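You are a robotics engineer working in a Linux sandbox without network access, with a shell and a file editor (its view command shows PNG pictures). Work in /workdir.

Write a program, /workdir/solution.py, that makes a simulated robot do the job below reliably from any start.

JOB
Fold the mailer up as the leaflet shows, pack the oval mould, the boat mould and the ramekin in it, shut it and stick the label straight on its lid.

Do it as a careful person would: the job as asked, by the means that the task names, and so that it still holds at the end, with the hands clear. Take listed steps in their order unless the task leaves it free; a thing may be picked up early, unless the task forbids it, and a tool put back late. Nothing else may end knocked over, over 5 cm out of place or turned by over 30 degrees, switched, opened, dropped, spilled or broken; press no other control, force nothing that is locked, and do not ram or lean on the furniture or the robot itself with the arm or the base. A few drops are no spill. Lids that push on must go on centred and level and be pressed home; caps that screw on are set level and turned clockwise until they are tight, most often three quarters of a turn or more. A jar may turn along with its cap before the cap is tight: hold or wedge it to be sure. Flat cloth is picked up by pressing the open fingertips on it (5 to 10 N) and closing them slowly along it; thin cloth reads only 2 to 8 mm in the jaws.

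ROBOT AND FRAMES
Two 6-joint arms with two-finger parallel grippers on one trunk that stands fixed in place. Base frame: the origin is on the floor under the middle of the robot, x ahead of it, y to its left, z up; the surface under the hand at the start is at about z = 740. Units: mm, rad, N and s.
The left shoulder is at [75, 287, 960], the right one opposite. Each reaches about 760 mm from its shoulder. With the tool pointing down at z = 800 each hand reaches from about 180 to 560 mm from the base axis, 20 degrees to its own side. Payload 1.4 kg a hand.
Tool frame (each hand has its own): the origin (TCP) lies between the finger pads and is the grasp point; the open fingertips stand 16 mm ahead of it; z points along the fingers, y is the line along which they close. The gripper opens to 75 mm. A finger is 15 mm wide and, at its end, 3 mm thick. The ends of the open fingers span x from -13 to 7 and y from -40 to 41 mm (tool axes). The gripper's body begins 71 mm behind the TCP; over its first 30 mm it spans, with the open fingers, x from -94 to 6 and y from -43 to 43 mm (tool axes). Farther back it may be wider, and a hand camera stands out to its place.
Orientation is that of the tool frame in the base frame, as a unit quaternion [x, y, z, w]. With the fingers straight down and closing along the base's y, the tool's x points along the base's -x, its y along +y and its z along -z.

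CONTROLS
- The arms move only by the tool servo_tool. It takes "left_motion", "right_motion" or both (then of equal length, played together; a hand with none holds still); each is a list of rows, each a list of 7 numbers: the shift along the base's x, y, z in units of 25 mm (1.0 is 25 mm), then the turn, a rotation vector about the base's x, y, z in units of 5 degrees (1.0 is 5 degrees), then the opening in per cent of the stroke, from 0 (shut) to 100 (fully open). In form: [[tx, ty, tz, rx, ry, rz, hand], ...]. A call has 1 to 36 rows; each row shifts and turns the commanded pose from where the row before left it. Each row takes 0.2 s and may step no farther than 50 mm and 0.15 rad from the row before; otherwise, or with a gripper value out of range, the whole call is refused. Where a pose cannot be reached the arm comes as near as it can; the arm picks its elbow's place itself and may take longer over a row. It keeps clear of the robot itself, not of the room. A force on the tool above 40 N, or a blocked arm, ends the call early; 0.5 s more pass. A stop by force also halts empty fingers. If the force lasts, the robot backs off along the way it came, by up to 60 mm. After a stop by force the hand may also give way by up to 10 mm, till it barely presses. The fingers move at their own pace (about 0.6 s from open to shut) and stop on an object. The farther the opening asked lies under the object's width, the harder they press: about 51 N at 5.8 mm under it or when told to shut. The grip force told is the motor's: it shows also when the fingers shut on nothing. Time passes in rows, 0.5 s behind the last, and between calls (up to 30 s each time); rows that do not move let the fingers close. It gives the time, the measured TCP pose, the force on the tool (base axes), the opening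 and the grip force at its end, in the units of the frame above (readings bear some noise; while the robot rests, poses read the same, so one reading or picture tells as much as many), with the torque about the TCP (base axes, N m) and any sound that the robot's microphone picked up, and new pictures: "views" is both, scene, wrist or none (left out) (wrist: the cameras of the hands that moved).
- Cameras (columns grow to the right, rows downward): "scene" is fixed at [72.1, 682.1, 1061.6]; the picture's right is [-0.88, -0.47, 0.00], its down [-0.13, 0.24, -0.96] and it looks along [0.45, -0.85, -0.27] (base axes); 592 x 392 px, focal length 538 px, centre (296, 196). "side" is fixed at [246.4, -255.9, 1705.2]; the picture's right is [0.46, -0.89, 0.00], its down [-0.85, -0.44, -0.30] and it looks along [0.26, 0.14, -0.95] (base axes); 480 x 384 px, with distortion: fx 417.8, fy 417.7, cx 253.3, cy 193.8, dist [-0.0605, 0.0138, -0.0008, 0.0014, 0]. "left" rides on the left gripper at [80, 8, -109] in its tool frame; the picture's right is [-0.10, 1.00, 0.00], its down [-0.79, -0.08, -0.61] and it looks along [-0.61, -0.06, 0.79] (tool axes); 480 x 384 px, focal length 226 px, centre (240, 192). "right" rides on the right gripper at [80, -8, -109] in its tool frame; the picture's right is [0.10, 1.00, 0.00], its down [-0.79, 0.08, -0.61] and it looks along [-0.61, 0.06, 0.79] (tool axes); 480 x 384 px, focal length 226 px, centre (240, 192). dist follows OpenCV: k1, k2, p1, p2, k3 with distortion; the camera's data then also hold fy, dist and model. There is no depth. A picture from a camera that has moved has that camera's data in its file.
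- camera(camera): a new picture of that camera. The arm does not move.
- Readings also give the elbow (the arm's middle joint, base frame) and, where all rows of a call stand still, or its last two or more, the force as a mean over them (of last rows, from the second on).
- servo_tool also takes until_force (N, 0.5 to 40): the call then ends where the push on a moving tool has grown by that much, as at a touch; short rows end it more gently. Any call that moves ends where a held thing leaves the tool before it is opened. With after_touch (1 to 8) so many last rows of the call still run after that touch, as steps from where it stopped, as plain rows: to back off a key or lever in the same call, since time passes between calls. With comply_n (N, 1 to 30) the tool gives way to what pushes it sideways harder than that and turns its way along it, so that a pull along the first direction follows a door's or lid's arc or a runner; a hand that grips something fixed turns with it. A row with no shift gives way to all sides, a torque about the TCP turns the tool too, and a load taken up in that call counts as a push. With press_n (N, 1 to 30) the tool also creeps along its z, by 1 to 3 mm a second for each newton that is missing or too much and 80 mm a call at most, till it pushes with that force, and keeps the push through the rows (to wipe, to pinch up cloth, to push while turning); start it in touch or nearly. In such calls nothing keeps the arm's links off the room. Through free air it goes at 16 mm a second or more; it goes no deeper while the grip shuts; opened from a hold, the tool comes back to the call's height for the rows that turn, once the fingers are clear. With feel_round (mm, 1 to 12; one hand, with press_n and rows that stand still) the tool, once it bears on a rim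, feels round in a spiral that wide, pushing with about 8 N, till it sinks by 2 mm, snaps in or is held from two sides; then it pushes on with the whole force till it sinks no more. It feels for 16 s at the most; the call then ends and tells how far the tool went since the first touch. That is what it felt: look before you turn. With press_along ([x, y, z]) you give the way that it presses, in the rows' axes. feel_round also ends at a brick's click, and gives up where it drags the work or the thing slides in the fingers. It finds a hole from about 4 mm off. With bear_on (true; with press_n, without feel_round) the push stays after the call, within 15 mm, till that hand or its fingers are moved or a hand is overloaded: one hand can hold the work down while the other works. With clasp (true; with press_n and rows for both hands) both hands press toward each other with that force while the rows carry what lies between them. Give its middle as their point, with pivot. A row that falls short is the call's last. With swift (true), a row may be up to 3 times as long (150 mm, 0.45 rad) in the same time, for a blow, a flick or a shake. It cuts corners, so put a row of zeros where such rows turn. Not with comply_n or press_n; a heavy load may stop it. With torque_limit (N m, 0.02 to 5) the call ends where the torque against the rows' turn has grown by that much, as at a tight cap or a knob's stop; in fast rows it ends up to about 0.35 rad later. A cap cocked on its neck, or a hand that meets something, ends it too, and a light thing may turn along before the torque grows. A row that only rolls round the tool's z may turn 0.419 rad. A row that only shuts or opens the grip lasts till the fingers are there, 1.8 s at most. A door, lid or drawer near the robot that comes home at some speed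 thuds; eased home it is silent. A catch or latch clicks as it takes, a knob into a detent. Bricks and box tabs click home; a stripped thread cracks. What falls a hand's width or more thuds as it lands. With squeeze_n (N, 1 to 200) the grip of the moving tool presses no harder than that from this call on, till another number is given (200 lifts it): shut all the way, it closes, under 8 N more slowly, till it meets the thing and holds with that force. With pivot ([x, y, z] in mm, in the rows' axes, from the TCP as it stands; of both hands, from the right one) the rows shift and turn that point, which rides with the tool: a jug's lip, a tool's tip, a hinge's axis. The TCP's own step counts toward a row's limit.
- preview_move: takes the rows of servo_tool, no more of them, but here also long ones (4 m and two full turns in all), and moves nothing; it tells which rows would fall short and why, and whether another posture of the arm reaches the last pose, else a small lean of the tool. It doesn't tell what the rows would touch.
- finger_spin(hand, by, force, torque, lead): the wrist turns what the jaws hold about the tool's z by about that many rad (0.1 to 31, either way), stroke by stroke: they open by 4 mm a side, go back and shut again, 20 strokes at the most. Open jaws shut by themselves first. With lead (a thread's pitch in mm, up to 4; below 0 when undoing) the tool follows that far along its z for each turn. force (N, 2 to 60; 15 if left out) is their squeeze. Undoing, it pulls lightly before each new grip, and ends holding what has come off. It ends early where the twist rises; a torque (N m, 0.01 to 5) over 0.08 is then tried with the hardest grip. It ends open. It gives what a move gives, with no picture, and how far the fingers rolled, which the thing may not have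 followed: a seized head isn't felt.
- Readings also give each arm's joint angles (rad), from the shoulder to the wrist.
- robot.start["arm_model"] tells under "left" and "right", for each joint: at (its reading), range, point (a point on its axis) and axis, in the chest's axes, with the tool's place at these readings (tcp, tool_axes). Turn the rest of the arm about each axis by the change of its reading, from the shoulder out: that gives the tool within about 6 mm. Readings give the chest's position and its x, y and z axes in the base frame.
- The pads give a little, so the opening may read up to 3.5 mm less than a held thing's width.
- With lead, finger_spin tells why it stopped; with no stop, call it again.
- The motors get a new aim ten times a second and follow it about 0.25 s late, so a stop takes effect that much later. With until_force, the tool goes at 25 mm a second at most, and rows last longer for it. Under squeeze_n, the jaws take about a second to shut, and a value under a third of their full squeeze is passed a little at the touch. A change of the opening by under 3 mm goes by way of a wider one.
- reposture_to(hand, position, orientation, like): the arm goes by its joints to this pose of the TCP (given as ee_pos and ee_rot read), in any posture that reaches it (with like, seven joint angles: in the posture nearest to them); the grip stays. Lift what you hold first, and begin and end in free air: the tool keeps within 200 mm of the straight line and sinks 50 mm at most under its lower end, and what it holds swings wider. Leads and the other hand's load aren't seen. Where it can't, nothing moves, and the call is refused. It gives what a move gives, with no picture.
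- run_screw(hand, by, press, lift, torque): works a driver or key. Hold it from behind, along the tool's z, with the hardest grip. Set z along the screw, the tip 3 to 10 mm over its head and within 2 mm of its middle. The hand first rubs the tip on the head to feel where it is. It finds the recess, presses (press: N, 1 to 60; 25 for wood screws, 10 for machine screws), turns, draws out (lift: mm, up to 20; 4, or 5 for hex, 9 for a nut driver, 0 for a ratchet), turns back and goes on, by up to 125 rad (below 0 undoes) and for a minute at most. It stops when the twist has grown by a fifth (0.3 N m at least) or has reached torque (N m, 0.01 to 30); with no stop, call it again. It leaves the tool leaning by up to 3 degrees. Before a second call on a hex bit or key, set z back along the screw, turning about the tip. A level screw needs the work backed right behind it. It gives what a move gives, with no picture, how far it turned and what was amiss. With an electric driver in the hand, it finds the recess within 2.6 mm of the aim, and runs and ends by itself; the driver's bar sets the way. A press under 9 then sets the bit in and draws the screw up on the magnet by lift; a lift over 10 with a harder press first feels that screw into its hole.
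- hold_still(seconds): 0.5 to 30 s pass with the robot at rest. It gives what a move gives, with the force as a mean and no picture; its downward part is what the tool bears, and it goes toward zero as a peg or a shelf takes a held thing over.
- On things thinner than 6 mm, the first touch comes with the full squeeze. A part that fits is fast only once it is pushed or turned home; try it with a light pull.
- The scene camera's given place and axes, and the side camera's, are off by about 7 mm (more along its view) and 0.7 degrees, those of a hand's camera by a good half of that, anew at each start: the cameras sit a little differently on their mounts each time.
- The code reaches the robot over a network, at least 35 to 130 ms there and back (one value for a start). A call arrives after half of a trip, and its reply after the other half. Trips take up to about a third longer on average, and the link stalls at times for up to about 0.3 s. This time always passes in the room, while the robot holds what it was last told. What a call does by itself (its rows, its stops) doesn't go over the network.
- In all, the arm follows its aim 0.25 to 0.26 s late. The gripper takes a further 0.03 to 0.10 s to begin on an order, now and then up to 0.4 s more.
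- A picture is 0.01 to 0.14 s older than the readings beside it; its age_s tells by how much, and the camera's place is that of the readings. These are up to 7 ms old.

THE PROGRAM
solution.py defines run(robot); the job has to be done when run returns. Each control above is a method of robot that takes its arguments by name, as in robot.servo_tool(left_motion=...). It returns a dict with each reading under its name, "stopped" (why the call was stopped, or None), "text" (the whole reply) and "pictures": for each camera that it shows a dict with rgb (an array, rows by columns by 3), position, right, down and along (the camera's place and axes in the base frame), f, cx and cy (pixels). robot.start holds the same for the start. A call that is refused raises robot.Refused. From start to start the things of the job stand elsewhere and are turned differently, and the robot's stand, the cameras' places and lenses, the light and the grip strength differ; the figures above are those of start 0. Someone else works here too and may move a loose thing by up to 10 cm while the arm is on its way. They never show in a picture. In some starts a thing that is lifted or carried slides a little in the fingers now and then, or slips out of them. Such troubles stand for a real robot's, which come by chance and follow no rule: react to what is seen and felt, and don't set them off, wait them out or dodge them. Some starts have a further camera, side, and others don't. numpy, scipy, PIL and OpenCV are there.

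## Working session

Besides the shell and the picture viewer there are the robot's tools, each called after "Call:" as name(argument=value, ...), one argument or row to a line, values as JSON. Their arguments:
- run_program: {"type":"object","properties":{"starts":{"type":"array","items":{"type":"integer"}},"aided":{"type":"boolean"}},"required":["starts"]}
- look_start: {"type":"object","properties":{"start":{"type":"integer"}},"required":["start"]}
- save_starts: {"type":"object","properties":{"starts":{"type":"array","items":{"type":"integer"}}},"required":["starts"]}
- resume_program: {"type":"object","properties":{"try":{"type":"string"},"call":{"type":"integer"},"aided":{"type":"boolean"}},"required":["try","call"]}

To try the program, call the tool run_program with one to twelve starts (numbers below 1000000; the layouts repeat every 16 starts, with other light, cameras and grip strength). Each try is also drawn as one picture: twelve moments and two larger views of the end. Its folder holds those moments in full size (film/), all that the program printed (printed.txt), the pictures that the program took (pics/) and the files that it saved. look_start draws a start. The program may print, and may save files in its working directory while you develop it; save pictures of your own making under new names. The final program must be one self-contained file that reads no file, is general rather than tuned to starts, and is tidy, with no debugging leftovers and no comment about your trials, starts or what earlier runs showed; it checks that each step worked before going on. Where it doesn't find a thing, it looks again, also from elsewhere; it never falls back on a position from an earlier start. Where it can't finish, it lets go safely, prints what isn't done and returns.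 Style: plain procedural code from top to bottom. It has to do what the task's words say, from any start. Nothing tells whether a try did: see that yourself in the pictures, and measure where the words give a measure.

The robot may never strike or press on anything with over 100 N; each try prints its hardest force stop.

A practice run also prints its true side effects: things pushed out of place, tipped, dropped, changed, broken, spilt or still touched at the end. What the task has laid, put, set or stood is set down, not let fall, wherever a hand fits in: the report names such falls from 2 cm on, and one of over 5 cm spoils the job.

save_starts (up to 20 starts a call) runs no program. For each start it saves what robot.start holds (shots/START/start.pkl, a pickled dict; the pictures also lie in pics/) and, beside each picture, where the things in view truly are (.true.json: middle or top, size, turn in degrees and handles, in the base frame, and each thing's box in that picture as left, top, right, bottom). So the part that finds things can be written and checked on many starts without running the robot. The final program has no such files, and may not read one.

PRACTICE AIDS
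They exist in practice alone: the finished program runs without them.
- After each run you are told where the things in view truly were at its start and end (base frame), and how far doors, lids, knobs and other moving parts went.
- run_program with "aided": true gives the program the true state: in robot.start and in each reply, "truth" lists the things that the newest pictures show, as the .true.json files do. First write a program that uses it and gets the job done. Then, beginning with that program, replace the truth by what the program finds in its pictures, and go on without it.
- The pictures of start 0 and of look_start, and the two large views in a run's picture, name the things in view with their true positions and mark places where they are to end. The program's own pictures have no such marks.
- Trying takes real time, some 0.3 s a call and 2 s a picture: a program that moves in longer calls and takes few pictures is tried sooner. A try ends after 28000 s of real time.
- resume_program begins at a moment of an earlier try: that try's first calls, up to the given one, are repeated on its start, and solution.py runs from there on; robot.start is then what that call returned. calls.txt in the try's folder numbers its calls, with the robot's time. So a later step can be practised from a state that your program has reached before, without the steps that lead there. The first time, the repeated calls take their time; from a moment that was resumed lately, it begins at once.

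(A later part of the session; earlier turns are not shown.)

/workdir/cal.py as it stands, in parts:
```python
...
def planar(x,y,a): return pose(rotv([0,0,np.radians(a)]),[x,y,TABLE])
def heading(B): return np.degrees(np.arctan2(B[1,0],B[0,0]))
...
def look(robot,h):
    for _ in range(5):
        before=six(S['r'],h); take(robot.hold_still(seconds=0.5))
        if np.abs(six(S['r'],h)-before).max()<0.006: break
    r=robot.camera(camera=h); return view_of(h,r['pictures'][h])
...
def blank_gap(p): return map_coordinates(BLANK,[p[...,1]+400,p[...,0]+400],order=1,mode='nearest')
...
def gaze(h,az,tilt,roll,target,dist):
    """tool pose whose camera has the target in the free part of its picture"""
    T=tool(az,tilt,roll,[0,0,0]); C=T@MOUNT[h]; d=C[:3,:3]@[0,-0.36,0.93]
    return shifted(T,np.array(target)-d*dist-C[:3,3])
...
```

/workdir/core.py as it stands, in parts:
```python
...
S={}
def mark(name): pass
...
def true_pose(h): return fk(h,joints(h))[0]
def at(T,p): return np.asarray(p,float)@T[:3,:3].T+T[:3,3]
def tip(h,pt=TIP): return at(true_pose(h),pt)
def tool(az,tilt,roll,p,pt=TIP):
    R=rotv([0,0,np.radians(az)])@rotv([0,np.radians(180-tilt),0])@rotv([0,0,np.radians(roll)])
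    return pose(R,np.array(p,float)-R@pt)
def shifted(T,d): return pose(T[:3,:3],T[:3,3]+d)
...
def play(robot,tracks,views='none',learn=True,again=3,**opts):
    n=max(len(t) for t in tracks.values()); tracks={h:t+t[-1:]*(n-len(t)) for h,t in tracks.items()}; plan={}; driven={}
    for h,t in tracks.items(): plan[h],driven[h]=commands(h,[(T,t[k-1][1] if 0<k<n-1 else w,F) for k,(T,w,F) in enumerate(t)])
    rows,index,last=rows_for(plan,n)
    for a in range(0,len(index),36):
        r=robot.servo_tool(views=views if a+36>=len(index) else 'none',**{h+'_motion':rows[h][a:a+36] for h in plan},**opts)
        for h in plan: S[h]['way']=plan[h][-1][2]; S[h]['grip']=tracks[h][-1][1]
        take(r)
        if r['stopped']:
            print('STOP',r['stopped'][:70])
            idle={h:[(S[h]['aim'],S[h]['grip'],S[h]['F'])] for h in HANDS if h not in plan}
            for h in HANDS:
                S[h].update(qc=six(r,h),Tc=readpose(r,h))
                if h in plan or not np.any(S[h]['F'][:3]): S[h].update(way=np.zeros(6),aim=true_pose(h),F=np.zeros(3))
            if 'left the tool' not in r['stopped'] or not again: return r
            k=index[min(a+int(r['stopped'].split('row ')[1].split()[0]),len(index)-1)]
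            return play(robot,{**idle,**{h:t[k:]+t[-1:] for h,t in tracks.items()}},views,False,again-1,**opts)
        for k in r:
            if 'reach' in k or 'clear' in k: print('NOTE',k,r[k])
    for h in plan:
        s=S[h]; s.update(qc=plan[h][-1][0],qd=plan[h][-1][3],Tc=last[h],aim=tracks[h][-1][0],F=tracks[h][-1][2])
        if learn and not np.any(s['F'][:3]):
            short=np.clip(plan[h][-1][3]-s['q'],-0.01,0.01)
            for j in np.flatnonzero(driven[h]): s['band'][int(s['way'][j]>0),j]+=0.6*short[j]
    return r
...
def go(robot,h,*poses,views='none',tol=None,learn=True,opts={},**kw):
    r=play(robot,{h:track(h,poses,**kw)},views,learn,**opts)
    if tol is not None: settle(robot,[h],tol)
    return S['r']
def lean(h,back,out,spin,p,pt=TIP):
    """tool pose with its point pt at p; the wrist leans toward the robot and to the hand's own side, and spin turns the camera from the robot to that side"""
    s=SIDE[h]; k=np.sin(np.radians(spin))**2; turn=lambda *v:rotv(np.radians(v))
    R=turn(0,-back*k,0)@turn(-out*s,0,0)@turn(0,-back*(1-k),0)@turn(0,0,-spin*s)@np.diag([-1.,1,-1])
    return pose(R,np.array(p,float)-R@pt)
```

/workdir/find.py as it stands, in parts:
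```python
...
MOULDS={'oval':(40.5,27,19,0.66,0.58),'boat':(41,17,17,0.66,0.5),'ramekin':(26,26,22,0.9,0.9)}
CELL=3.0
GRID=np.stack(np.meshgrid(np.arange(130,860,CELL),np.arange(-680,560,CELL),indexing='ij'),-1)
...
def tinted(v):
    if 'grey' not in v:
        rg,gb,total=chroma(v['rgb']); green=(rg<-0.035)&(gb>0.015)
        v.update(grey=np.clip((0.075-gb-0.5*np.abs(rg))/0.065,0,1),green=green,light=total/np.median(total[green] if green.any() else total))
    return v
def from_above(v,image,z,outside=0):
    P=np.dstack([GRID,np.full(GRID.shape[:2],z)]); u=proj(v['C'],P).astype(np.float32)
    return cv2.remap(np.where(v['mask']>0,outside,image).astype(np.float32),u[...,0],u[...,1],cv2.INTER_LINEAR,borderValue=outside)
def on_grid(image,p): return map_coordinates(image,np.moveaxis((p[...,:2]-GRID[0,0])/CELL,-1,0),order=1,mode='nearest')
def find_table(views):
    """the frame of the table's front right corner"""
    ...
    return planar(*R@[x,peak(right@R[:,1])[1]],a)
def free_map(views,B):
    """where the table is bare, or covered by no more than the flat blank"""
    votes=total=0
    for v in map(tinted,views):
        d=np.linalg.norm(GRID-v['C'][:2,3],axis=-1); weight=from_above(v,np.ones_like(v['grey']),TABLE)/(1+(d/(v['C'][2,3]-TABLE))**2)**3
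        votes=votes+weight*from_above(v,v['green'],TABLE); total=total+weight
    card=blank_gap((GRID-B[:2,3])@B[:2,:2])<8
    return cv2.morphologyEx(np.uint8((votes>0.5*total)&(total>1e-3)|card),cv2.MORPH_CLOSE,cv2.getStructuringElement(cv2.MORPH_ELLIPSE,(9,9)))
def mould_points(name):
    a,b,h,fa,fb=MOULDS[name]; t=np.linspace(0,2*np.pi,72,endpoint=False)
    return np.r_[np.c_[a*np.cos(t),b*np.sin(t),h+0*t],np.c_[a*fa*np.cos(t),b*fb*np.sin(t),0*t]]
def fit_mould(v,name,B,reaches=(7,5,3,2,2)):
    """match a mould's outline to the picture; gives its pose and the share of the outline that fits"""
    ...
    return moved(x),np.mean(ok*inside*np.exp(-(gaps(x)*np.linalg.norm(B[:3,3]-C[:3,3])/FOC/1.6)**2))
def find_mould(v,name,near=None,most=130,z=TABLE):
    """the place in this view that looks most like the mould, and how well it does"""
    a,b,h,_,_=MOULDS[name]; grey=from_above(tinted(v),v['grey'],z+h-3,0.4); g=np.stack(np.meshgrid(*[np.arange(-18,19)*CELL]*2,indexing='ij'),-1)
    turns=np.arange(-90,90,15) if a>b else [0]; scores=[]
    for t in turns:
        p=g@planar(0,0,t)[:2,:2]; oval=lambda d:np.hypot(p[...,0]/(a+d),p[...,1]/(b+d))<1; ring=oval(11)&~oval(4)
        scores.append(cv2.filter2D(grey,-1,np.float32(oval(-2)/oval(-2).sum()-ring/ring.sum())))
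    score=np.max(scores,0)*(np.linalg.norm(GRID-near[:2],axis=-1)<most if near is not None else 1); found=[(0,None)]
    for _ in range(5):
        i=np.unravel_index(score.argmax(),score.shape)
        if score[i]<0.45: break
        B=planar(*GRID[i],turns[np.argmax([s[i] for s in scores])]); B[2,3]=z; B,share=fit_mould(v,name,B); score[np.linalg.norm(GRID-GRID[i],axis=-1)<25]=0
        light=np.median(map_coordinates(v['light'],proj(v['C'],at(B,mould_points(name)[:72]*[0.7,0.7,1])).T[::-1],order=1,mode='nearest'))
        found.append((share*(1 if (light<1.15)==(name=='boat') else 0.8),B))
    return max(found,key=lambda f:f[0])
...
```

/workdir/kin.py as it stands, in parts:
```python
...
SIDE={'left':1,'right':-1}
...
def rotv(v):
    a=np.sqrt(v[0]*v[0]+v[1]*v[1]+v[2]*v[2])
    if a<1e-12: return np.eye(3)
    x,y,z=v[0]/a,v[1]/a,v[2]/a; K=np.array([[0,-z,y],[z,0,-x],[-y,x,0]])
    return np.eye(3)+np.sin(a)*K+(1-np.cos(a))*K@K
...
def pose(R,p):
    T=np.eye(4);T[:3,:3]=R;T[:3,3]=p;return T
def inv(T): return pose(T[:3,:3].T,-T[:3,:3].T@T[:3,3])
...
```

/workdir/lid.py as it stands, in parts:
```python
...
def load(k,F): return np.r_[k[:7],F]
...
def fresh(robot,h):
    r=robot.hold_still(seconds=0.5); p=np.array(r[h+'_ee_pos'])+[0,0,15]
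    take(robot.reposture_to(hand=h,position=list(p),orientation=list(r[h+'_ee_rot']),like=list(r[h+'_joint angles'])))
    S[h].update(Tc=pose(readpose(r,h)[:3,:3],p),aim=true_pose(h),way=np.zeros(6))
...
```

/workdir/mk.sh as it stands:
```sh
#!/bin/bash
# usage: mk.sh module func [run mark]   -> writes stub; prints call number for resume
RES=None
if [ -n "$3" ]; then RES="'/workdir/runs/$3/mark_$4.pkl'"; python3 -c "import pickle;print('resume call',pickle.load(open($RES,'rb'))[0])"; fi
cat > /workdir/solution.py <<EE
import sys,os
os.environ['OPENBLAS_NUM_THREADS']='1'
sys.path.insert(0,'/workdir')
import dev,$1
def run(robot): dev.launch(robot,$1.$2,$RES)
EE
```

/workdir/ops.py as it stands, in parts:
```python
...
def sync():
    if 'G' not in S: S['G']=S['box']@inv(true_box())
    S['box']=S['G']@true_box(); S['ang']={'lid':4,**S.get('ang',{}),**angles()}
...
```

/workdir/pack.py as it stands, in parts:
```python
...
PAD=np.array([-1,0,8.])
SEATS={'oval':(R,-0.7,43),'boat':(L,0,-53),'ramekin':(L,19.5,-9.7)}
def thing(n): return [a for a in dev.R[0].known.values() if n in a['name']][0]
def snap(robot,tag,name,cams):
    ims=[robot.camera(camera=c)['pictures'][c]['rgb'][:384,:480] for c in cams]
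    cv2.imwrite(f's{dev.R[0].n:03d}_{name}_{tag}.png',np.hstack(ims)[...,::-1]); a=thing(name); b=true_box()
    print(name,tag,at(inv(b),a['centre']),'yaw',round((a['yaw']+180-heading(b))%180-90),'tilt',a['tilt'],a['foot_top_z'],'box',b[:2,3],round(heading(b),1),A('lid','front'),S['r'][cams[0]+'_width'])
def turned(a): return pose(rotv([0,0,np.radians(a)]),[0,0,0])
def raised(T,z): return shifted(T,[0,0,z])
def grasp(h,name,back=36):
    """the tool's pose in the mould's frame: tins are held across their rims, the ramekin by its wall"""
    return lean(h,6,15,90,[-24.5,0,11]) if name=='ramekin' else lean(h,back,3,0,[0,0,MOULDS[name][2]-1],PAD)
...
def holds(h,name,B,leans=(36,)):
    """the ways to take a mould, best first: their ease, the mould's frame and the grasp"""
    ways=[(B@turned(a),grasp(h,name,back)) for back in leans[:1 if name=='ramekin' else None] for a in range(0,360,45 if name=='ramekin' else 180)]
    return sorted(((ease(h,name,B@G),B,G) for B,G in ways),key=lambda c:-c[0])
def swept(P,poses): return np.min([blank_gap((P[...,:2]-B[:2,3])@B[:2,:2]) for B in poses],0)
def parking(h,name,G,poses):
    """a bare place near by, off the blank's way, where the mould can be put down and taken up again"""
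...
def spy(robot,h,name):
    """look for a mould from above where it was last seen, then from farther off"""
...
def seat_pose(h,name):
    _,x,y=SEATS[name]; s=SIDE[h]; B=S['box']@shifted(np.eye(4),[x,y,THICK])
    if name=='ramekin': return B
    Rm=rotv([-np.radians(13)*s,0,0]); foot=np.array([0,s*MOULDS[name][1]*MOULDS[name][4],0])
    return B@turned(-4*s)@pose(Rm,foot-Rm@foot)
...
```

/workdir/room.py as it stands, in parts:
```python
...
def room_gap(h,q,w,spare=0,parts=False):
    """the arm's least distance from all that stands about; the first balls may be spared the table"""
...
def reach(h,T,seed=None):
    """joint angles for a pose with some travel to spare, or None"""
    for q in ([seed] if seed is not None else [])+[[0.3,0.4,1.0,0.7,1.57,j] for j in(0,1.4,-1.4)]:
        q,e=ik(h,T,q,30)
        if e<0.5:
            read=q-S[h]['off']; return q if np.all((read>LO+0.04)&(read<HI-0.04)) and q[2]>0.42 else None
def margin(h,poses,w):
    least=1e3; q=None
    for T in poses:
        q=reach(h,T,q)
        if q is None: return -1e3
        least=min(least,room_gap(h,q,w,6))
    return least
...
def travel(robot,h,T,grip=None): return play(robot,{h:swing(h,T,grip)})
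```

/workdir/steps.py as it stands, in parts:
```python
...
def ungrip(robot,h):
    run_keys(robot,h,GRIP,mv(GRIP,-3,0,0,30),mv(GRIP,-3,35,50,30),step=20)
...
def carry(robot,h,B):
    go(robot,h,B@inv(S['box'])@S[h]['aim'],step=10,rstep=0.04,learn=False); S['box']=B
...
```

```bash
cd /workdir; python3 - <<'E'
s=open('/workdir/find.py').read()
a=s.index('def free_map'); b=s.index('def mould_points')
s=s[:a]+'''def bare_map(views,B):
    """for each place the distance from anything but bare table and the flat blank"""
    votes=total=0
    for v in map(tinted,views):
        d=np.linalg.norm(GRID-v['C'][:2,3],axis=-1); weight=from_above(v,np.ones_like(v['grey']),TABLE)/(1+(d/(v['C'][2,3]-TABLE))**2)**3
        votes=votes+weight*from_above(v,v['green'],TABLE); total=total+weight
    card=blank_gap((GRID-B[:2,3])@B[:2,:2])<8
    bare=cv2.morphologyEx(np.uint8((votes>0.5*total)&(total>1e-3)|card),cv2.MORPH_CLOSE,cv2.getStructuringElement(cv2.MORPH_ELLIPSE,(11,11)))
    return cv2.distanceTransform(bare,cv2.DIST_L2,5)*CELL
'''+s[b:]
s=s.replace("""def find_mould(v,name,near=None,most=130,z=TABLE):""","""def find_mould(v,name,near=None,most=130):""")
s=s.replace("grey=from_above(tinted(v),v['grey'],z+h-3,0.4)","grey=from_above(tinted(v),v['grey'],TABLE+h-3,0.4)")
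s=s.replace("""    score=np.max(scores,0)*(np.linalg.norm(GRID-near[:2],axis=-1)<most if near is not None else 1); found=[(0,None)]
""","""    x,y=np.moveaxis((GRID-S['table'][:2,3])@S['table'][:2,:2],-1,0); ours=(x>5)&(y>10)&(y<800)&((x<390)|(y>650))
    if 'label' in S: ours&=np.abs((GRID-S['label'][:2,3])@S['label'][:2,:2]-[40,0]).max(-1)>68
    score=np.max(scores,0)*ours*(np.linalg.norm(GRID-near[:2],axis=-1)<most if near is not None else 1); found=[(0,None)]
""")
s=s.replace("B[2,3]=z; B,share=fit_mould","B,share=fit_mould")
open('/workdir/find.py','w').write(s)
E
cat > t2.py <<'E'
from pack import *
import time,pickle
np.set_printoptions(precision=0,suppress=True)
for s in (0,3,4,6,8,9,12,15):
    d=pickle.load(open(f'/workdir/runs/077_start{s}/views.pkl','rb')); S.clear(); t0=time.time()
    for h in HANDS: S[h]=dict(off=np.zeros(6))
    V=d['survey']; B0=S['box']=d['box']; S['table']=find_table(V); S['bare']=bare_map(V,B0)
    S['label']=next(l for l in map(find_label,V[::-1]) if l is not None)
    tr={n:[at(d['G'],a['centre']) for a in (d['truth'].values() if isinstance(d['truth'],dict) else d['truth']) if n in a['name']][0] for n in MOULDS}
    out=[]; S['moulds']={}
    for n in MOULDS:
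        f=sorted([find_mould(v,n) for v in V],key=lambda f:-f[0]); S['moulds'][n]=f[0][1]
        out.append(n+' '+' '.join(f"{a:.2f}/{np.linalg.norm((B[:3,3]-tr[n])[:2]):.0f}" for a,B in f[:5] if B is not None))
    print(s,len(V),S['table'][:2,3],'|'.join(out),round(time.time()-t0))
    pickle.dump(S,open(f'/workdir/pics/S{s}.pkl','wb'))
E
python3 t2.py
```

```text
0 12 [ 264. -480.] oval 0.75/1 0.74/516 0.73/3 0.70/515 0.58/3|boat 0.90/2 0.53/3 0.51/8 0.51/9 0.40/240|ramekin 0.95/3 0.92/1 0.85/4 0.77/3 0.66/4 7
3 12 [ 238. -587.] oval 0.80/3 0.65/617 0.38/612 0.38/613 0.37/615|boat 0.76/1 0.70/1 0.61/5 0.58/2 0.51/1|ramekin 0.87/2 0.85/3 0.79/2 0.75/1 0.66/1 6
4 12 [ 294. -494.] oval 0.93/1 0.73/462 0.71/7 0.71/2 0.65/461|boat 0.69/1 0.52/4 0.51/2 0.43/215 0.40/554|ramekin 0.89/3 0.87/4 0.87/6 0.84/6 0.84/7 7
6 12 [ 237. -537.] oval 0.94/6 0.48/638 0.47/639 0.39/646 0.39/636|boat 0.50/1 0.49/3 0.41/4 0.40/4 0.37/3|ramekin 0.89/2 0.77/1 0.59/2 0.48/6 0.37/1 6
8 12 [ 200. -533.] oval 0.83/2 0.78/566 0.74/563 0.67/552 0.49/558|boat 0.85/4 0.76/2 0.68/5 0.48/11 0.46/25|ramekin 0.96/2 0.94/1 0.75/8 0.70/0 0.70/7 7
9 12 [ 292. -577.] oval 0.73/6 0.65/6 0.51/519 0.49/519 0.47/520|boat 0.91/1 0.74/2 0.66/1 0.33/545 0.30/330|ramekin 0.95/1 0.93/1 0.76/2 0.61/2 0.39/5 6
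12 12 [ 310. -425.] oval 0.86/2 0.73/3 0.72/3 0.70/556 0.67/557|boat 0.84/2 0.71/7 0.53/250 0.52/2 0.49/248|ramekin 0.84/5 0.82/1 0.80/3 0.77/5 0.55/2 7
15 12 [ 198. -482.] oval 0.70/6 0.68/586 0.65/3 0.63/5 0.63/590|boat 0.76/6 0.70/2 0.68/5 0.66/2 0.63/5|ramekin 0.85/3 0.84/4 0.84/3 0.76/4 0.35/3 7
```

```bash
cd /workdir; python3 - <<'E'
s=open('/workdir/find.py').read()
s=s.replace("""    score=np.max(scores,0)*ours""","""    for other,B in S['moulds'].items(): ours&=(np.linalg.norm(GRID-B[:2,3],axis=-1)>25)|(other==name)
    score=np.max(scores,0)*ours""")
open('/workdir/find.py','w').write(s)
E
sed -i 's/    for n in MOULDS:$/    for n in list(MOULDS)[::-1]:/' t2.py; python3 t2.py | cut -c1-20,100-220 | head -0
cat > t3.py <<'E'
from pack import *
import time,pickle
np.set_printoptions(precision=0,suppress=True)
ims=[]
for s in (0,3,4,6,8,9,12,15):
    S.clear(); S.update(pickle.load(open(f'/workdir/pics/S{s}.pkl','rb'))); t0=time.time(); B0=S['box']; e=at(S['table'],[0,-S['table'][1,3],0])[0]
    stops=np.array([[B0[0,3],B0[1,3],heading(B0)],[e+90,0,0],[410,0,0]]); poses=[planar(*a+(b-a)*t) for a,b in zip(stops,stops[1:]) for t in np.linspace(0,1,7)]
    im=np.dstack([np.uint8(S['bare']>0)*90]*3); im[swept(GRID,poses)<0]+=np.uint8([0,40,80]); im[blank_gap((GRID-B0[:2,3])@B0[:2,:2])<0]+=np.uint8([0,40,60])
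    def draw(n,B,c): cv2.polylines(im,[np.int32((at(B,mould_points(n)[:72])[:,1::-1]-GRID[0,0,::-1])/CELL)],True,c)
    out=[]
    for n in list(MOULDS)[::-1]:
        B=S['moulds'][n]; S['wanted']=n; h=SEATS[n][0]; g=swept(at(B,mould_points(n)),poses).min(); draw(n,B,(255,255,255)); o=f'{n} gap {g:.0f}'
        if g<14:
            S['standing']=False; sc,B,G=holds(h,n,B,(5,20,-10))[0]
            try: B=S['moulds'][n]=parking(h,n,G,poses); draw(n,B,(0,255,0)); o+=f' pick {sc:.0f} -> {B[:2,3]} g {swept(at(B,mould_points(n)),poses).min():.0f}'
            except RuntimeError: o+=' NONE'
        out.append(o)
    S['box']=poses[-1]; S['standing']=True
    for n in MOULDS:
        S['wanted']=n; h=SEATS[n][0]; sc=holds(h,n,S['moulds'][n])[0][0]; o=f'{n[0]} {sc:.0f}'
        if sc<4:
            sc,B,G=holds(h,n,S['moulds'][n],(5,20,-10))[0]; o+=f' stage {sc:.0f}'
            try: B=parking(h,n,G,poses[-1:]); draw(n,B,(0,255,255))
            except RuntimeError: o+=' NONE'
        out.append(o); del S['moulds'][n]
    print(s,round(e),' | '.join(out),round(time.time()-t0)); ims.append(im[:200,20:370][::-1,::-1])
cv2.imwrite('pics/o.png',np.vstack([np.hstack(ims[:4]),np.hstack(ims[4:])]))
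E
python3 t3.py
```

```text
0 258 ramekin gap -14 pick -7 -> [505. 220.] g 25 | boat gap -9 pick 12 -> [325. 265.] g 24 | oval gap -19 pick -1000 -> [ 415. -275.] g 28 | o 14 | b 11 | r 14 6
3 243 ramekin gap -59 pick -1000 -> [535. 160.] g 9 | boat gap -56 NONE | oval gap 191 | o 13 | b 11 | r -2 stage -2 36
4 307 ramekin gap -40 pick 13 -> [520. 205.] g 29 | boat gap -6 NONE | oval gap 50 | o 14 | b 12 | r 11 33
6 249 ramekin gap -41 pick -1000 -> [550. 175.] g 24 | boat gap -10 NONE | oval gap 191 | o -16 stage -10 | b 3 stage 4 | r 11 37
8 202 ramekin gap -68 pick 13 -> [610. 205.] g 56 | boat gap 9 NONE | oval gap 69 | o 9 | b -31 stage 8 | r 13 20
9 295 ramekin gap -25 pick 14 -> [505. 175.] g 18 | boat gap -62 NONE | oval gap 32 | o 12 | b -17 stage -15 NONE | r -5 stage -5 84
12 297 ramekin gap 59 | boat gap -50 pick 13 -> [355. 295.] g 35 | oval gap -10 pick 14 -> [ 385. -290.] g 54 | o 14 | b 11 | r 14 4
15 190 ramekin gap 24 | boat gap -57 pick 11 -> [430. 265.] g 39 | oval gap 52 | o 12 | b 12 | r 13 3
```

View /workdir/pics/o.png

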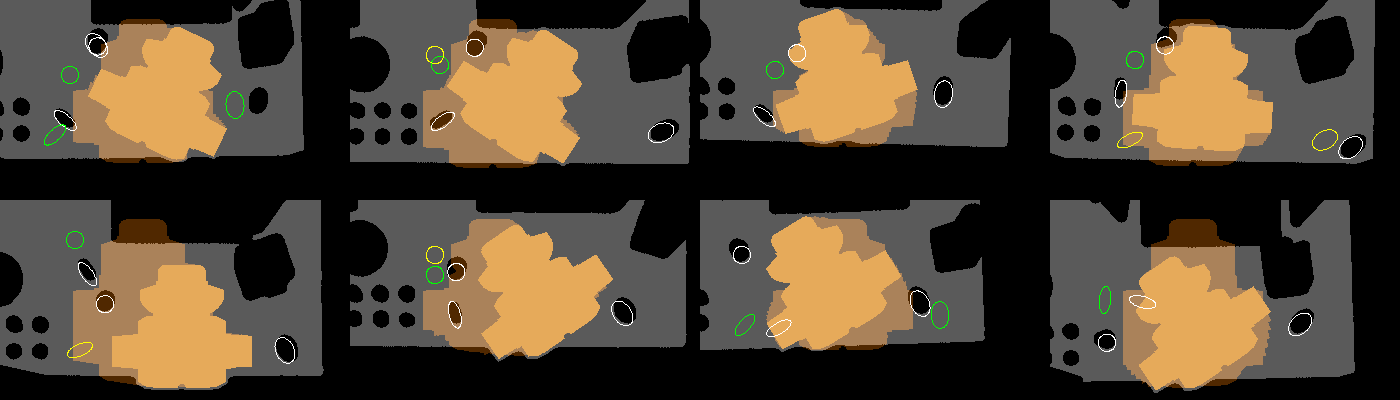

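```bash
cd /workdir; python3 - <<'E'
s=open('/workdir/pack.py').read()
a=s.index('def grasp'); b=s.index('def spy')
s=s[:a]+'''def grasp(h,name,slant):
    """the tool's pose in the mould's frame: tins are held across their rims, the ramekin by its wall"""
    return lean(h,6,slant,90,[-24.5,0,11]) if name=='ramekin' else lean(h,slant,3,0,[0,0,MOULDS[name][2]-1],PAD)
def opening(name): return 30 if name=='ramekin' else 2*MOULDS[name][1]+20
def standoff(T,d): return shifted(T,-T[:3,2]*d*0.7+[0,0,d*0.5])
def ease(h,name,T):
    """how much room the arm has for a grasp, less a little for a wrist that is turned far"""
    room=margin(h,[T,standoff(T,40),standoff(T,100)],opening(name))
    return room if room<0 else min(room,14)-abs(reach(h,T)[5])*2
def holds(h,name,B,slants):
    """the ways to take a mould, best first: their ease, the mould's frame and the grasp"""
    ways=[(B@turned(a),grasp(h,name,slant)) for slant in slants for a in range(0,360,45 if name=='ramekin' else 180)]
    return sorted(((ease(h,name,B@G),B,G) for B,G in ways),key=lambda c:-c[0])
def swept(P,poses): return np.min([blank_gap((P[...,:2]-B[:2,3])@B[:2,:2]) for B in poses],0)
def parking(h,name,ways,poses):
    """a way to hold the mould, and a bare place off the blank's way where it can be put down and taken up again"""
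    packer=SEATS[name][0]; y=((GRID-S['table'][:2,3])@S['table'][:2,:2])[...,1]
    room=np.min([800-y,swept(GRID,poses),S['bare']+8]+[np.linalg.norm(GRID-B[:2,3],axis=-1)-MOULDS[n][0]-8 for n,B in S['moulds'].items() if n!=name],0); places=[]
    P=GRID[::4,::4][room[::4,::4]>15]; cost=np.linalg.norm(P-S['moulds'][name][:2,3],axis=1)+np.maximum(np.linalg.norm(P-[60,300*SIDE[packer]],axis=1)-450,0)
    for a in range(-90,91,30):
        a+=60*SIDE[packer]*(name=='ramekin'); least=on_grid(room,P[:,None]+at(turned(a),mould_points(name)[:72:6])[:,:2]).min(1)
        places+=[(c-8*min(g,22),*p,a) for c,g,p in zip(cost,least,P) if g>3]
    tried=[(0,0,0)]
    for _,*p in sorted(places):
        if np.abs(np.subtract(tried,p)).max(1).min()<20: continue
        tried.append(p); B=planar(*p)
        if len(tried)>250: break
        if max(ease(packer,name,B@grasp(packer,name,slant)) for slant in SEATS[name][3])<7: continue
        for way in ways:
            if ease(h,name,B@way[2])>7: return *way[1:],B
    raise RuntimeError('no place for the '+name)
def best(ways): return [w for w in ways if w[0]>min(ways[0][0]-0.1,6)]
'''+s[b:]
s=s.replace("SEATS={'oval':(R,-0.7,43),'boat':(L,0,-53),'ramekin':(L,19.5,-9.7)}","SEATS={'oval':(R,-0.7,43,[36]),'boat':(L,0,-53,[36]),'ramekin':(L,19.5,-9.7,[15,28])}\nSLANTS=(5,22,36,-12)")
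s=s.replace("_,x,y=SEATS[name];","_,x,y,_=SEATS[name];")
open('/workdir/pack.py','w').write(s)
s=open('/workdir/t3.py').read()
s=s.replace("[e+90,0,0],[410,0,0]","[e+90,y0,0],[400,y0,0]").replace("    stops=","    y0=np.clip(at(S['table'],[100,775,0])[1]-280,-45,0); stops=")
s=s.replace("for n in list(MOULDS)[::-1]:","for n in MOULDS:").replace("if g<14","if g<8")
s=s.replace("sc,B,G=holds(h,n,B,(5,20,-10))[0]","W_=best(holds(h,n,B,SLANTS)); sc=W_[0][0]").replace("parking(h,n,G,poses);","parking(h,n,W_,poses)[2];")
s=s.replace("holds(h,n,S['moulds'][n])[0][0]","holds(h,n,S['moulds'][n],SEATS[n][3])[0][0]").replace("sc,B,G=holds(h,n,S['moulds'][n],(5,20,-10))[0]","W_=best(holds(h,n,S['moulds'][n],SLANTS)); sc=W_[0][0]").replace("parking(h,n,G,poses[-1:])","parking(h,n,W_,poses[-1:])[2]")
open('/workdir/t3.py','w').write(s)
E
python3 t3.py
```

```text
0 258 oval gap -18 pick -1000 -> [ 430. -260.] g 24 | boat gap -9 pick 12 -> [442. 268.] g 37 | ramekin gap -11 pick 13 -> [526. 184.] g 23 | o 14 | b 11 | r 10 16
3 243 oval gap 191 | boat gap -47 pick 13 -> [502. 160.] g 20 | ramekin gap -32 pick 13 -> [598. 124.] g 20 | o 13 | b 9 | r 13 5
4 307 oval gap 50 | boat gap -4 pick 12 -> [466. 244.] g 25 | ramekin gap -40 pick 14 -> [562. 220.] g 29 | o 14 | b 11 | r 14 5
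6 249 oval gap 186 | boat gap 23 | ramekin gap -15 pick 13 -> [514. 136.] g 22 | o -16 stage -8 | b 3 stage 4 | r 10 6
8 202 oval gap 69 | boat gap 25 | ramekin gap -52 pick 13 -> [418. 220.] g 24 | o 10 | b -9 stage 12 | r 14 5
9 295 oval gap 32 | boat gap -50 pick 13 -> [310. 160.] g 5 | ramekin gap 8 pick 14 -> [490. 172.] g 19 | o 12 | b 10 | r 12 5
12 297 oval gap -10 pick 14 -> [ 370. -284.] g 44 | boat gap -50 pick 13 -> [346. 268.] g 24 | ramekin gap 59 | o 13 | b 10 | r 14 4
15 190 oval gap 52 | boat gap -50 pick 11 -> [490. 220.] g 27 | ramekin gap 24 | o 12 | b 10 | r 13 2
```

View /workdir/pics/o.png

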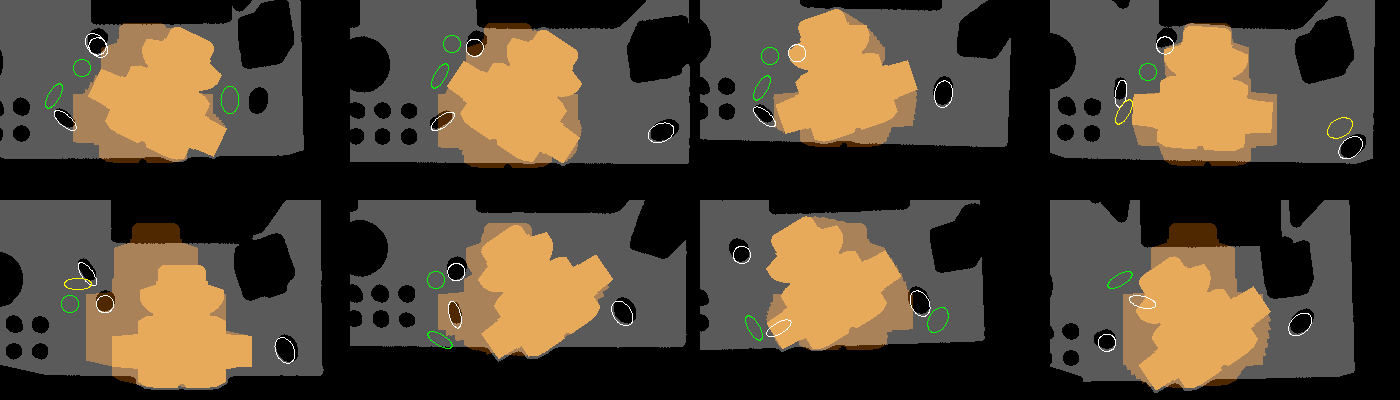

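```bash
cd /workdir; python3 t2.py > /dev/null; python3 - <<'E'
s=open('/workdir/pack.py').read()
s=s.replace("def standoff(T,d): return shifted(T,-T[:3,2]*d*0.7+[0,0,d*0.5])\n","").replace("standoff(","raised(")
s=s.replace("y=((GRID-S['table'][:2,3])@S['table'][:2,:2])[...,1]","x,y=np.moveaxis((GRID-S['table'][:2,3])@S['table'][:2,:2],-1,0)").replace("np.min([800-y,","np.min([x-25,805-y,")
open('/workdir/pack.py','w').write(s)
s=open('/workdir/t3.py').read()
s=s.replace("for n in MOULDS:\n        B=","for n in list(MOULDS)[::-1]:\n        B=").replace("if g<8","if g<10")
open('/workdir/t3.py','w').write(s)
E
python3 t3.py
```

```text
0 258 ramekin gap -11 pick -7 -> [514. 196.] g 24 | boat gap -9 pick 12 -> [334. 268.] g 23 | oval gap -18 pick -1000 -> [ 430. -260.] g 24 | o 14 | b 11 | r 10 11
3 243 ramekin gap -32 pick 13 -> [526. 160.] g 24 | boat gap -47 pick 13 -> [610. 148.] g 47 | oval gap 191 | o 13 | b 11 | r 14 6
4 307 ramekin gap -40 pick 14 -> [502. 196.] g 29 | boat gap -4 pick 12 -> [370. 256.] g 8 | oval gap 50 | o 14 | b 9 | r 13 5
6 249 ramekin gap -15 pick 13 -> [514. 136.] g 22 | boat gap 23 | oval gap 186 | o -4 stage -4 | b 3 stage 4 | r 10 6
8 202 ramekin gap -52 pick 14 -> [418. 220.] g 24 | boat gap 25 | oval gap 69 | o 12 | b -1 stage 12 | r 14 4
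9 295 ramekin gap 8 pick 14 -> [490. 172.] g 19 | boat gap -50 pick 13 -> [574. 160.] g 44 | oval gap 32 | o 12 | b 11 | r 13 5
12 297 ramekin gap 59 | boat gap -50 pick 13 -> [382. 268.] g 21 | oval gap -10 pick 14 -> [ 418. -308.] g 68 | o 13 | b 14 | r 14 3
15 190 ramekin gap 24 | boat gap -50 pick 11 -> [490. 220.] g 27 | oval gap 52 | o 12 | b 10 | r 13 2
```

```bash
cd /workdir; sed -i 's/axis=-1)>25)|(other==name)/axis=-1)>40)|(other==name)/' find.py; python3 t2.py | cut -c1-20,100-220; cat > t4.py <<'E'
from pack import *
import pickle
S.update(pickle.load(open(f'/workdir/pics/S6.pkl','rb'))); S['wanted']='oval'
for sl in (-12,5,12,22,30,36,45):
  for a in (0,180):
    T=S['moulds']['oval']@turned(a)@grasp(R,'oval',sl); o=[]
    for z in (0,40,100):
        q=reach(R,raised(T,z)); o.append(None if q is None else {k:v for k,v in room_gap(R,q,74,6,True).items() if v<15})
    print(sl,a,o)
E
python3 t4.py
```

```text
0 12 [ 264. -480.] r/599|oval 0.75/1 0.73/3 0.70/515 0.58/3 0.53/4 8
3 12 [ 238. -587.] r/1|oval 0.80/3 0.65/616 0.27/249 0.13/196 0.10/199 6
4 12 [ 294. -494.] r38/578|oval 0.93/1 0.71/7 0.71/2 0.34/9 0.26/469 7
6 12 [ 237. -537.] r/3|oval 0.94/6 0.25/307 0.17/343 7
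8 12 [ 200. -533.] r6/25|oval 0.83/2 0.67/552 0.35/10 0.25/585 0.17/301 7
9 12 [ 292. -577.] r30/330|oval 0.73/6 0.65/6 0.46/3 0.45/3 0.35/10 8
12 12 [ 310. -425.] .46/0|oval 0.86/2 0.73/3 0.72/3 0.71/556 0.66/2 8
15 12 [ 198. -482.] 3/5|oval 0.70/6 0.65/3 0.63/5 0.62/589 0.48/587 8
-12 0 [{'wall': -40}, {'wall': -40}, {'wall': -40}]
-12 180 [None, None, None]
5 0 [{'wall': -25}, {'wall': -25}, {'wall': -25}]
5 180 [None, None, None]
12 0 [{'wall': -19}, {'wall': -19}, {'wall': -19}]
12 180 [None, None, None]
22 0 [{'stand': 5, 'wall': -8}, {'stand': 12, 'wall': -8}, {'wall': -8}]
22 180 [None, None, None]
30 0 [{'stand': -1, 'wall': 1}, {'stand': -1, 'wall': 1}, {'wall': 1}]
30 180 [None, None, None]
36 0 [{'stand': -4, 'wall': 9}, {'stand': -4, 'wall': 9}, {'wall': 9}]
36 180 [None, None, None]
45 0 [{'stand': -7}, {'stand': -7}, {'stand': 6}]
45 180 [None, None, None]
```

```bash
cd /workdir; python3 - <<'E'
s=open('/workdir/find.py').read()
s=s.replace("""    for other,B in S['moulds'].items(): ours&=(np.linalg.norm(GRID-B[:2,3],axis=-1)>40)|(other==name)
""","""    for other,B in S['moulds'].items(): ours&=(np.linalg.norm(GRID-B[:2,3],axis=-1)>35)|(other==name)
""")
s=s.replace("found.append((share*(1 if","found.append((share*on_grid(ours*1.,B[None,:2,3])[0]*(1 if")
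open('/workdir/find.py','w').write(s)
s=open('/workdir/pack.py').read()
s=s.replace("lean(h,6,slant,90,[-24.5,0,11]) if name=='ramekin' else lean(h,slant,3,0,","lean(h,slant[1],slant[0],90,[-24.5,0,11]) if name=='ramekin' else lean(h,*slant,0,")
s=s.replace("(R,-0.7,43,[36])","(R,-0.7,43,[(36,3)])").replace("(L,0,-53,[36])","(L,0,-53,[(36,3)])").replace("[15,28]","[(15,6),(28,6)]").replace("SLANTS=(5,22,36,-12)","SLANTS=((5,3),(22,3),(36,3),(-12,3),(22,-10),(22,12))")
open('/workdir/pack.py','w').write(s)
E
python3 t2.py | cut -c1-20,100-220 | head -3; python3 t3.py; sed -n '/^def spy/,$p' pack.py
```

```text
0 12 [ 264. -480.] r/599|oval 0.75/1 0.73/3 0.58/3 0.53/4 0.28/23 7
3 12 [ 238. -587.] r/1|oval 0.80/3 0.26/51 7
4 12 [ 294. -494.] r38/578|oval 0.93/1 0.71/7 0.71/2 0.34/9 0.13/32 7
0 258 ramekin gap -11 pick 13 -> [526. 184.] g 23 | boat gap -9 pick 12 -> [334. 268.] g 23 | oval gap 81 | o 14 | b 11 | r 10 7
3 243 ramekin gap -32 pick 13 -> [526. 160.] g 24 | boat gap -47 pick 13 -> [610. 148.] g 47 | oval gap 191 | o 13 | b 11 | r 14 8
4 307 ramekin gap -40 pick 14 -> [502. 196.] g 29 | boat gap -4 pick 12 -> [370. 256.] g 8 | oval gap 50 | o 14 | b 9 | r 13 7
6 249 ramekin gap -15 pick 13 -> [514. 136.] g 22 | boat gap 23 | oval gap 186 | o -4 stage 5 | b 3 stage 9 | r 10 8
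8 202 ramekin gap -52 pick 13 -> [418. 220.] g 24 | boat gap 25 | oval gap 69 | o 12 | b -1 stage 12 | r 14 6
9 295 ramekin gap 8 pick 14 -> [490. 172.] g 19 | boat gap -50 pick 13 -> [574. 160.] g 44 | oval gap 32 | o 12 | b 11 | r 13 6
12 297 ramekin gap 59 | boat gap -50 pick 13 -> [382. 268.] g 21 | oval gap -10 pick 14 -> [ 418. -308.] g 68 | o 13 | b 14 | r 14 4
15 190 ramekin gap 24 | boat gap -50 pick 11 -> [490. 220.] g 27 | oval gap 52 | o 12 | b 10 | r 13 2
def spy(robot,h,name):
    """look for a mould from above where it was last seen, then from farther off"""
    last=S['moulds'][name][:3,3]; az=np.degrees(np.arctan2(last[1]-300*SIDE[h],last[0]-60))
    for dist,most in((260,130),(340,260)):
        poses=[gaze(h,az+da,tilt,0,last,dist) for tilt in(5,20,-8) for da in(0,-30,30)]
        for T in sorted(poses,key=lambda T:-min(margin(h,[T],75),25))[:2]:
            travel(robot,h,T,75); share,B=find_mould(look(robot,h),name,last,most); print('spy',share)
            if share>0.55: S['moulds'][name]=B; return
    raise RuntimeError(name+' not found')
def pick(robot,h,name,B,G):
    """take hold of a mould; tells whether it is in the fingers"""
    w=opening(name); travel(robot,h,raised(B@G,110),w)
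    for d in(35,0):
        seen,share=fit_mould(tinted(look(robot,h)),name,B,(14,9,5,3,2)); print('pick',d,round(share,2),(inv(B)@seen)[:2,3],heading(inv(B)@seen))
        if share<0.45 or np.linalg.norm((seen-B)[:3,3])>(20 if d else 8): go(robot,h,raised(B@G,110)); return False
        B=S['moulds'][name]=shifted(B,(seen-B)[:3,3]) if name=='ramekin' else seen
        go(robot,h,raised(B@G,d),step=12,tol=1.5)
    snap(robot,'at',name,[h])
    jaw(robot,h,0,squeeze_n=25); a,b=MOULDS[name][:2]; S[h]['load']=[[*at(inv(G),[x,y,10]),12] for x in(12-a,a-12) for y in(12-b,b-12)]; go(robot,h,raised(B@G,30),step=10); snap(robot,'up',name,[h])
    return holding(h,name)
def holding(h,name):
    w=S['r'][h+'_width']; return 0.6<w<8 if name=='ramekin' else abs(w-2*MOULDS[name][1]+1)<6
def in_hand(robot,h,name,G):
    """the grasp as the hand's camera shows it"""
    v=tinted(look(robot,h)); B=true_pose(h)@inv(G); seen,share=fit_mould(v,name,B,(10,7,5,3,2)); d=inv(B)@seen; print('in hand',round(share,2),d[:2,3],heading(d))
    return shifted(G,-d[:3,3]*([0,1,0] if name=='ramekin' else [1,0,0])) if share>0.3 else G
def seat_pose(h,name):
    _,x,y,_=SEATS[name]; s=SIDE[h]; B=S['box']@shifted(np.eye(4),[x,y,THICK])
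    if name=='ramekin': return B
    Rm=rotv([-np.radians(13)*s,0,0]); foot=np.array([0,s*MOULDS[name][1]*MOULDS[name][4],0])
    return B@turned(-4*s)@pose(Rm,foot-Rm@foot)
def pack_one(robot,name):
    h=SEATS[name][0]; s=SIDE[h]; S['wanted']=name; spy(robot,h,name)
    print('seen',at(inv(S['G']),S['moulds'][name][:3,3]),thing(name)['centre'])
    score,B,G=best_hold(h,name,S['moulds'][name],[36]); print('ease',score)
    assert pick(robot,h,name,B,G)
    over=lambda z,y=0:shifted(seat_pose(h,name)@G,bv([-4*(z>30),y,z]))
    travel(robot,h,over(75,s*165-SEATS[name][2])); go(robot,h,over(75,s*10),step=20); sync(); G=in_hand(robot,h,name,G); snap(robot,'over',name,[h,'scene'])
    go(robot,h,over(30,s*3),step=10,tol=1.5); go(robot,h,over(6),step=6,tol=1); go(robot,h,over(0),step=3,learn=False); snap(robot,'down',name,[h,'scene'])
    jaw(robot,h,S['r'][h+'_width']+7); S[h]['load']=[]; go(robot,h,over(25),over(70,s*10),step=10); snap(robot,'off',name,[h,'side'])
    go(robot,h,over(80,s*230-SEATS[name][2]),step=25); del S['moulds'][name]; mark(name)
def run(robot):
    robot.camera(camera='side'); fresh(robot,L); sync(); carry(robot,R,planar(412,10,0)); ungrip(robot,R); robot.camera(camera='side'); sync()
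    S['table']=S['G']@planar(354,-434,0); S['standing']=True; S['label']=S['G']@raised(planar(524,-355,-90),75)
    S['moulds']={n:planar(*p,0) for n,p in dict(oval=(450,-374),boat=(470,304),ramekin=(577,300)).items()}
    go(robot,R,raised(S[R]['aim'],40)); travel(robot,L,tool(-20,20,0,[380,250,860])); mark('ready')
    for name in SEATS: pack_one(robot,name)
```

```bash
cd /workdir; python3 - <<'E'
s=open('/workdir/pack.py').read()
a=s.index('def spy')
s=s[:a]+'''def spy(robot,h,name):
    """look for a mould from above where it was last seen, then from farther off"""
    last=S['moulds'][name][:3,3]; az=np.degrees(np.arctan2(last[1]-300*SIDE[h],last[0]-60)); S['wanted']=None
    for dist,most in((260,130),(340,300)):
        poses=[gaze(h,az+da,tilt,0,last,dist) for tilt in(5,20,-8,35) for da in(0,-30,30)]
        for T in sorted(poses,key=lambda T:-min(margin(h,[T],75),25))[:2]:
            travel(robot,h,T,75); share,B=find_mould(look(robot,h),name,last,most); print('spy',share)
            if share>0.5: S['moulds'][name]=B; S['wanted']=name; return B
    raise RuntimeError(name+' not found')
def pick(robot,h,name,B,G):
    """take hold of a mould; tells whether it is in the fingers"""
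    travel(robot,h,raised(B@G,100),opening(name))
    for d in(35,0):
        seen,share=fit_mould(tinted(look(robot,h)),name,B,(14,9,5,3,2)); print('pick',d,round(share,2),(inv(B)@seen)[:2,3],round(heading(inv(B)@seen)))
        if share<0.4 or np.linalg.norm((seen-B)[:3,3])>(20 if d else 9): go(robot,h,raised(B@G,100)); return False
        B=S['moulds'][name]=shifted(B,(seen-B)[:3,3]) if name=='ramekin' else seen
        go(robot,h,raised(B@G,d),step=12,tol=1.5)
    snap(robot,'at',name,[h]); a,b=MOULDS[name][:2]
    jaw(robot,h,0); S[h]['load']=[[*at(inv(G),[x,y,10]),12] for x in(12-a,a-12) for y in(12-b,b-12)]
    go(robot,h,raised(B@G,35),step=10); snap(robot,'up',name,[h])
    return holding(robot,h,name)
def holding(robot,h,name):
    """tells whether the mould is still held; if not, the hand opens and rises"""
    w=S['r'][h+'_width']
    if 0.6<w<8 if name=='ramekin' else abs(w-2*MOULDS[name][1]+1)<6: return True
    S['moulds'][name]=planar(*tip(h)[:2],0); release(robot,h,opening(name)); return False
def release(robot,h,w):
    jaw(robot,h,w); S[h]['load']=[]; go(robot,h,raised(S[h]['aim'],20),raised(S[h]['aim'],70),step=12)
def in_hand(v,name,G):
    """the grasp as the hand's camera shows it"""
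    B=true_pose(v['h'])@inv(G); seen,share=fit_mould(tinted(v),name,B,(10,7,5,3,2)); d=inv(B)@seen; print('in hand',round(share,2),d[:2,3],round(heading(d)))
    return shifted(G,-d[:3,3]*([0,1,0] if name=='ramekin' else [1,0,0])) if share>0.3 else G
def park(robot,h,name,poses):
    """put a mould aside, where the blank will not come and where it is easily taken up"""
    B,G,place=parking(h,name,best(holds(h,name,S['moulds'][name],SLANTS)),poses); print('park',place[:2,3],heading(place))
    if not pick(robot,h,name,B,G): return
    travel(robot,h,raised(place@G,35))
    if not holding(robot,h,name): return
    go(robot,h,raised(place@G,8),step=10,tol=2); go(robot,h,place@G,step=4,learn=False)
    release(robot,h,opening(name)); S['moulds'][name]=place; snap(robot,'parked',name,[h])
def seat_pose(h,name):
    _,x,y,_=SEATS[name]; s=SIDE[h]; B=S['box']@shifted(np.eye(4),[x,y,THICK])
    if name=='ramekin': return B
    Rm=rotv([-np.radians(13)*s,0,0]); foot=np.array([0,s*MOULDS[name][1]*MOULDS[name][4],0])
    return B@turned(-4*s)@pose(Rm,foot-Rm@foot)
def stow(robot,h,name,G):
    """carry the held mould over the side wall and set it on the box's floor"""
    s=SIDE[h]; over=lambda z,y=0:shifted(seat_pose(h,name)@G,bv([0,y,z])); beside=s*150-SEATS[name][2]
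    travel(robot,h,over(72,beside))
    if not holding(robot,h,name): return False
    go(robot,h,over(72,s*12),step=20); v=look(robot,h); sync(); G=in_hand(v,name,G); snap(robot,'over',name,[h,'scene'])
    go(robot,h,over(30,s*3),step=10,tol=1.5); go(robot,h,over(6),step=6,tol=1); go(robot,h,over(0),step=3,learn=False); snap(robot,'down',name,[h,'scene'])
    release(robot,h,S['r'][h+'_width']+7); snap(robot,'off',name,[h,'side'])
    go(robot,h,over(80,s*12),over(80,beside+s*60),step=25); return True
def pack_one(robot,name):
    h=SEATS[name][0]
    for _ in range(6):
        score,B,G=holds(h,name,spy(robot,h,name),SEATS[name][3])[0]; print('seen',at(inv(S['G']),B[:3,3]),thing(name)['centre'],'ease',score)
        if score<4: park(robot,h,name,[S['box']])
        elif pick(robot,h,name,B,G) and stow(robot,h,name,G): del S['moulds'][name]; mark(name); return
    raise RuntimeError(name+' not packed')
def run(robot):
    robot.camera(camera='side'); fresh(robot,L); sync(); carry(robot,R,planar(412,10,0)); ungrip(robot,R); robot.camera(camera='side'); sync()
    S['table']=S['G']@planar(354,-434,0); S['standing']=True; S['label']=S['G']@raised(planar(524,-355,-90),75); S['bare']=np.full(GRID.shape[:2],99.)
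    S['moulds']={n:planar(*p,0) for n,p in dict(oval=(450,-374),boat=(470,304),ramekin=(577,300)).items()}
    go(robot,R,raised(S[R]['aim'],40)); travel(robot,L,tool(-20,20,0,[380,250,860])); mark('ready')
    for name in SEATS: pack_one(robot,name)
'''
open('/workdir/pack.py','w').write(s)
s=open('/workdir/core.py').read()
s=s.replace("if 'left the tool' not in r['stopped'] or not again: return r","if 'left the tool' not in r['stopped'] or not again or any(S[h].get('load') for h in plan): return r")
open('/workdir/core.py','w').write(s)
E
./mk.sh pack run 065_start11 sideL
```

```text
resume call 152
```

Call:
resume_program(
  try="065_start11",
  call=152,
  aided=true,
)

```text
start 11: the program ran to its end; ended at 385 s after 40 calls; force stops 0; side effects: none; picture: runs/085_start11/film.png
truly, at the start (base frame, mm): mailer middle [427.0, -25.0, 741.0], turned -90.0 degrees; oval mould middle [450.0, -374.0, 749.0], turned -26.0 degrees; mailer inside top [431.0, -25.0, 743.0], turned -90.0 degrees; boat mould middle [470.0, 304.0, 748.0], turned 167.0 degrees; ramekin middle [577.0, 300.0, 751.0], turned 129.0 degrees; label middle [524.0, -355.0, 815.0], turned -90.0 degrees; mailer right front ear middle [348.0, -132.0, 741.0], turned to -0.0 degrees (shut 90.0, open 0.0); mailer left front ear middle [348.0, 83.0, 741.0], turned to -0.0 degrees (shut 90.0, open 0.0); mailer right wall top middle [427.0, -174.0, 741.0], turned to -0.0 degrees (shut 90.0, open 0.0); mailer right outer wall middle [427.0, -142.0, 741.0], turned to -0.0 degrees (shut 90.0, open 0.0); mailer right inner wall middle [427.0, -206.0, 741.0], turned to -0.0 degrees (shut 90.0, open 0.0); mailer left wall top middle [427.0, 125.0, 741.0], turned to -0.0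 degrees (shut 90.0, open 0.0); mailer left outer wall middle [427.0, 93.0, 741.0], turned to -0.0 degrees (shut 90.0, open 0.0); mailer left inner wall middle [427.0, 157.0, 741.0], turned to -0.0 degrees (shut 90.0, open 0.0); mailer front wall middle [347.0, -24.0, 741.0], turned to -0.0 degrees (shut 90.0, open 0.0); mailer right back ear middle [506.0, -132.0, 741.0], turned to 0.0 degrees (shut 90.0, open 0.0)
truly, at the end (base frame, mm): mailer middle [401.0, 18.0, 741.0], turned -88.0 degrees; oval mould middle [469.0, -391.0, 749.0], turned -39.0 degrees; mailer inside top [405.0, 18.0, 743.0], turned -88.0 degrees; boat mould middle [470.0, 304.0, 748.0], turned 167.0 degrees; ramekin middle [577.0, 300.0, 751.0], turned 129.0 degrees; label middle [506.0, -384.0, 778.0], turned -92.0 degrees; mailer left lid wing middle [458.0, 117.0, 849.0], turned to -1.4 degrees (shut 90.0, open 0.0); mailer left wall top middle [398.0, 103.0, 799.0], turned to 94.8 degrees (shut 90.0, open 0.0); mailer left outer wall middle [398.0, 106.0, 771.0], turned to 89.5 degrees (shut 90.0, open 0.0); mailer left front ear middle [370.0, 102.0, 769.0], turned to 89.4 degrees (shut 90.0, open 0.0); plain silver cup middle [418.0, 400.0, 753.0], turned -128.0 degrees; mailer left inner wall middle [398.0, 99.0, 771.0], turned to 84.5 degrees (shut 90.0, open 0.0); fluted gold cup middle [494.0, 400.0, 753.0], turned -128.0 degrees; plain silver cup middle [418.0, 475.0, 753.0], turned -141.0 degrees; mailer lid middle [460.0, 19.0, 849.0], turned to -1.2 degrees (shut 90.0, open 0.0); mailer front wall middle [350.0, 16.0, 770.0], turned to 90.8 degrees (shut 90.0, open 0.0)
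truly, parts that move: mailer right front ear turns from 90 (shut) to 0 (open) degrees: -0 at the start, -0 to -0 on the way, -0 at the end; mailer left front ear turns from 90 (shut) to 0 (open) degrees: -0 at the start, -0 to 89.4 on the way, 89.4 at the end; mailer right wall top turns from 90 (shut) to 0 (open) degrees: -0 at the start, -0 to 94.6 on the way, 94.5 at the end; mailer right outer wall turns from 90 (shut) to 0 (open) degrees: -0 at the start, -0 to 89.5 on the way, 89.5 at the end; mailer right inner wall turns from 90 (shut) to 0 (open) degrees: -0 at the start, -0 to 84.7 on the way, 84.7 at the end; mailer left wall top turns from 90 (shut) to 0 (open) degrees: -0 at the start, -0 to 94.8 on the way, 94.8 at the end; mailer left outer wall turns from 90 (shut) to 0 (open) degrees: -0 at the start, -0 to 89.5 on the way, 89.5 at the end; mailer left inner wall turns from 90 (shut) to 0 (open) degrees: -0 at the start, -0 to 84.5 on the way, 84.5 at the end
```

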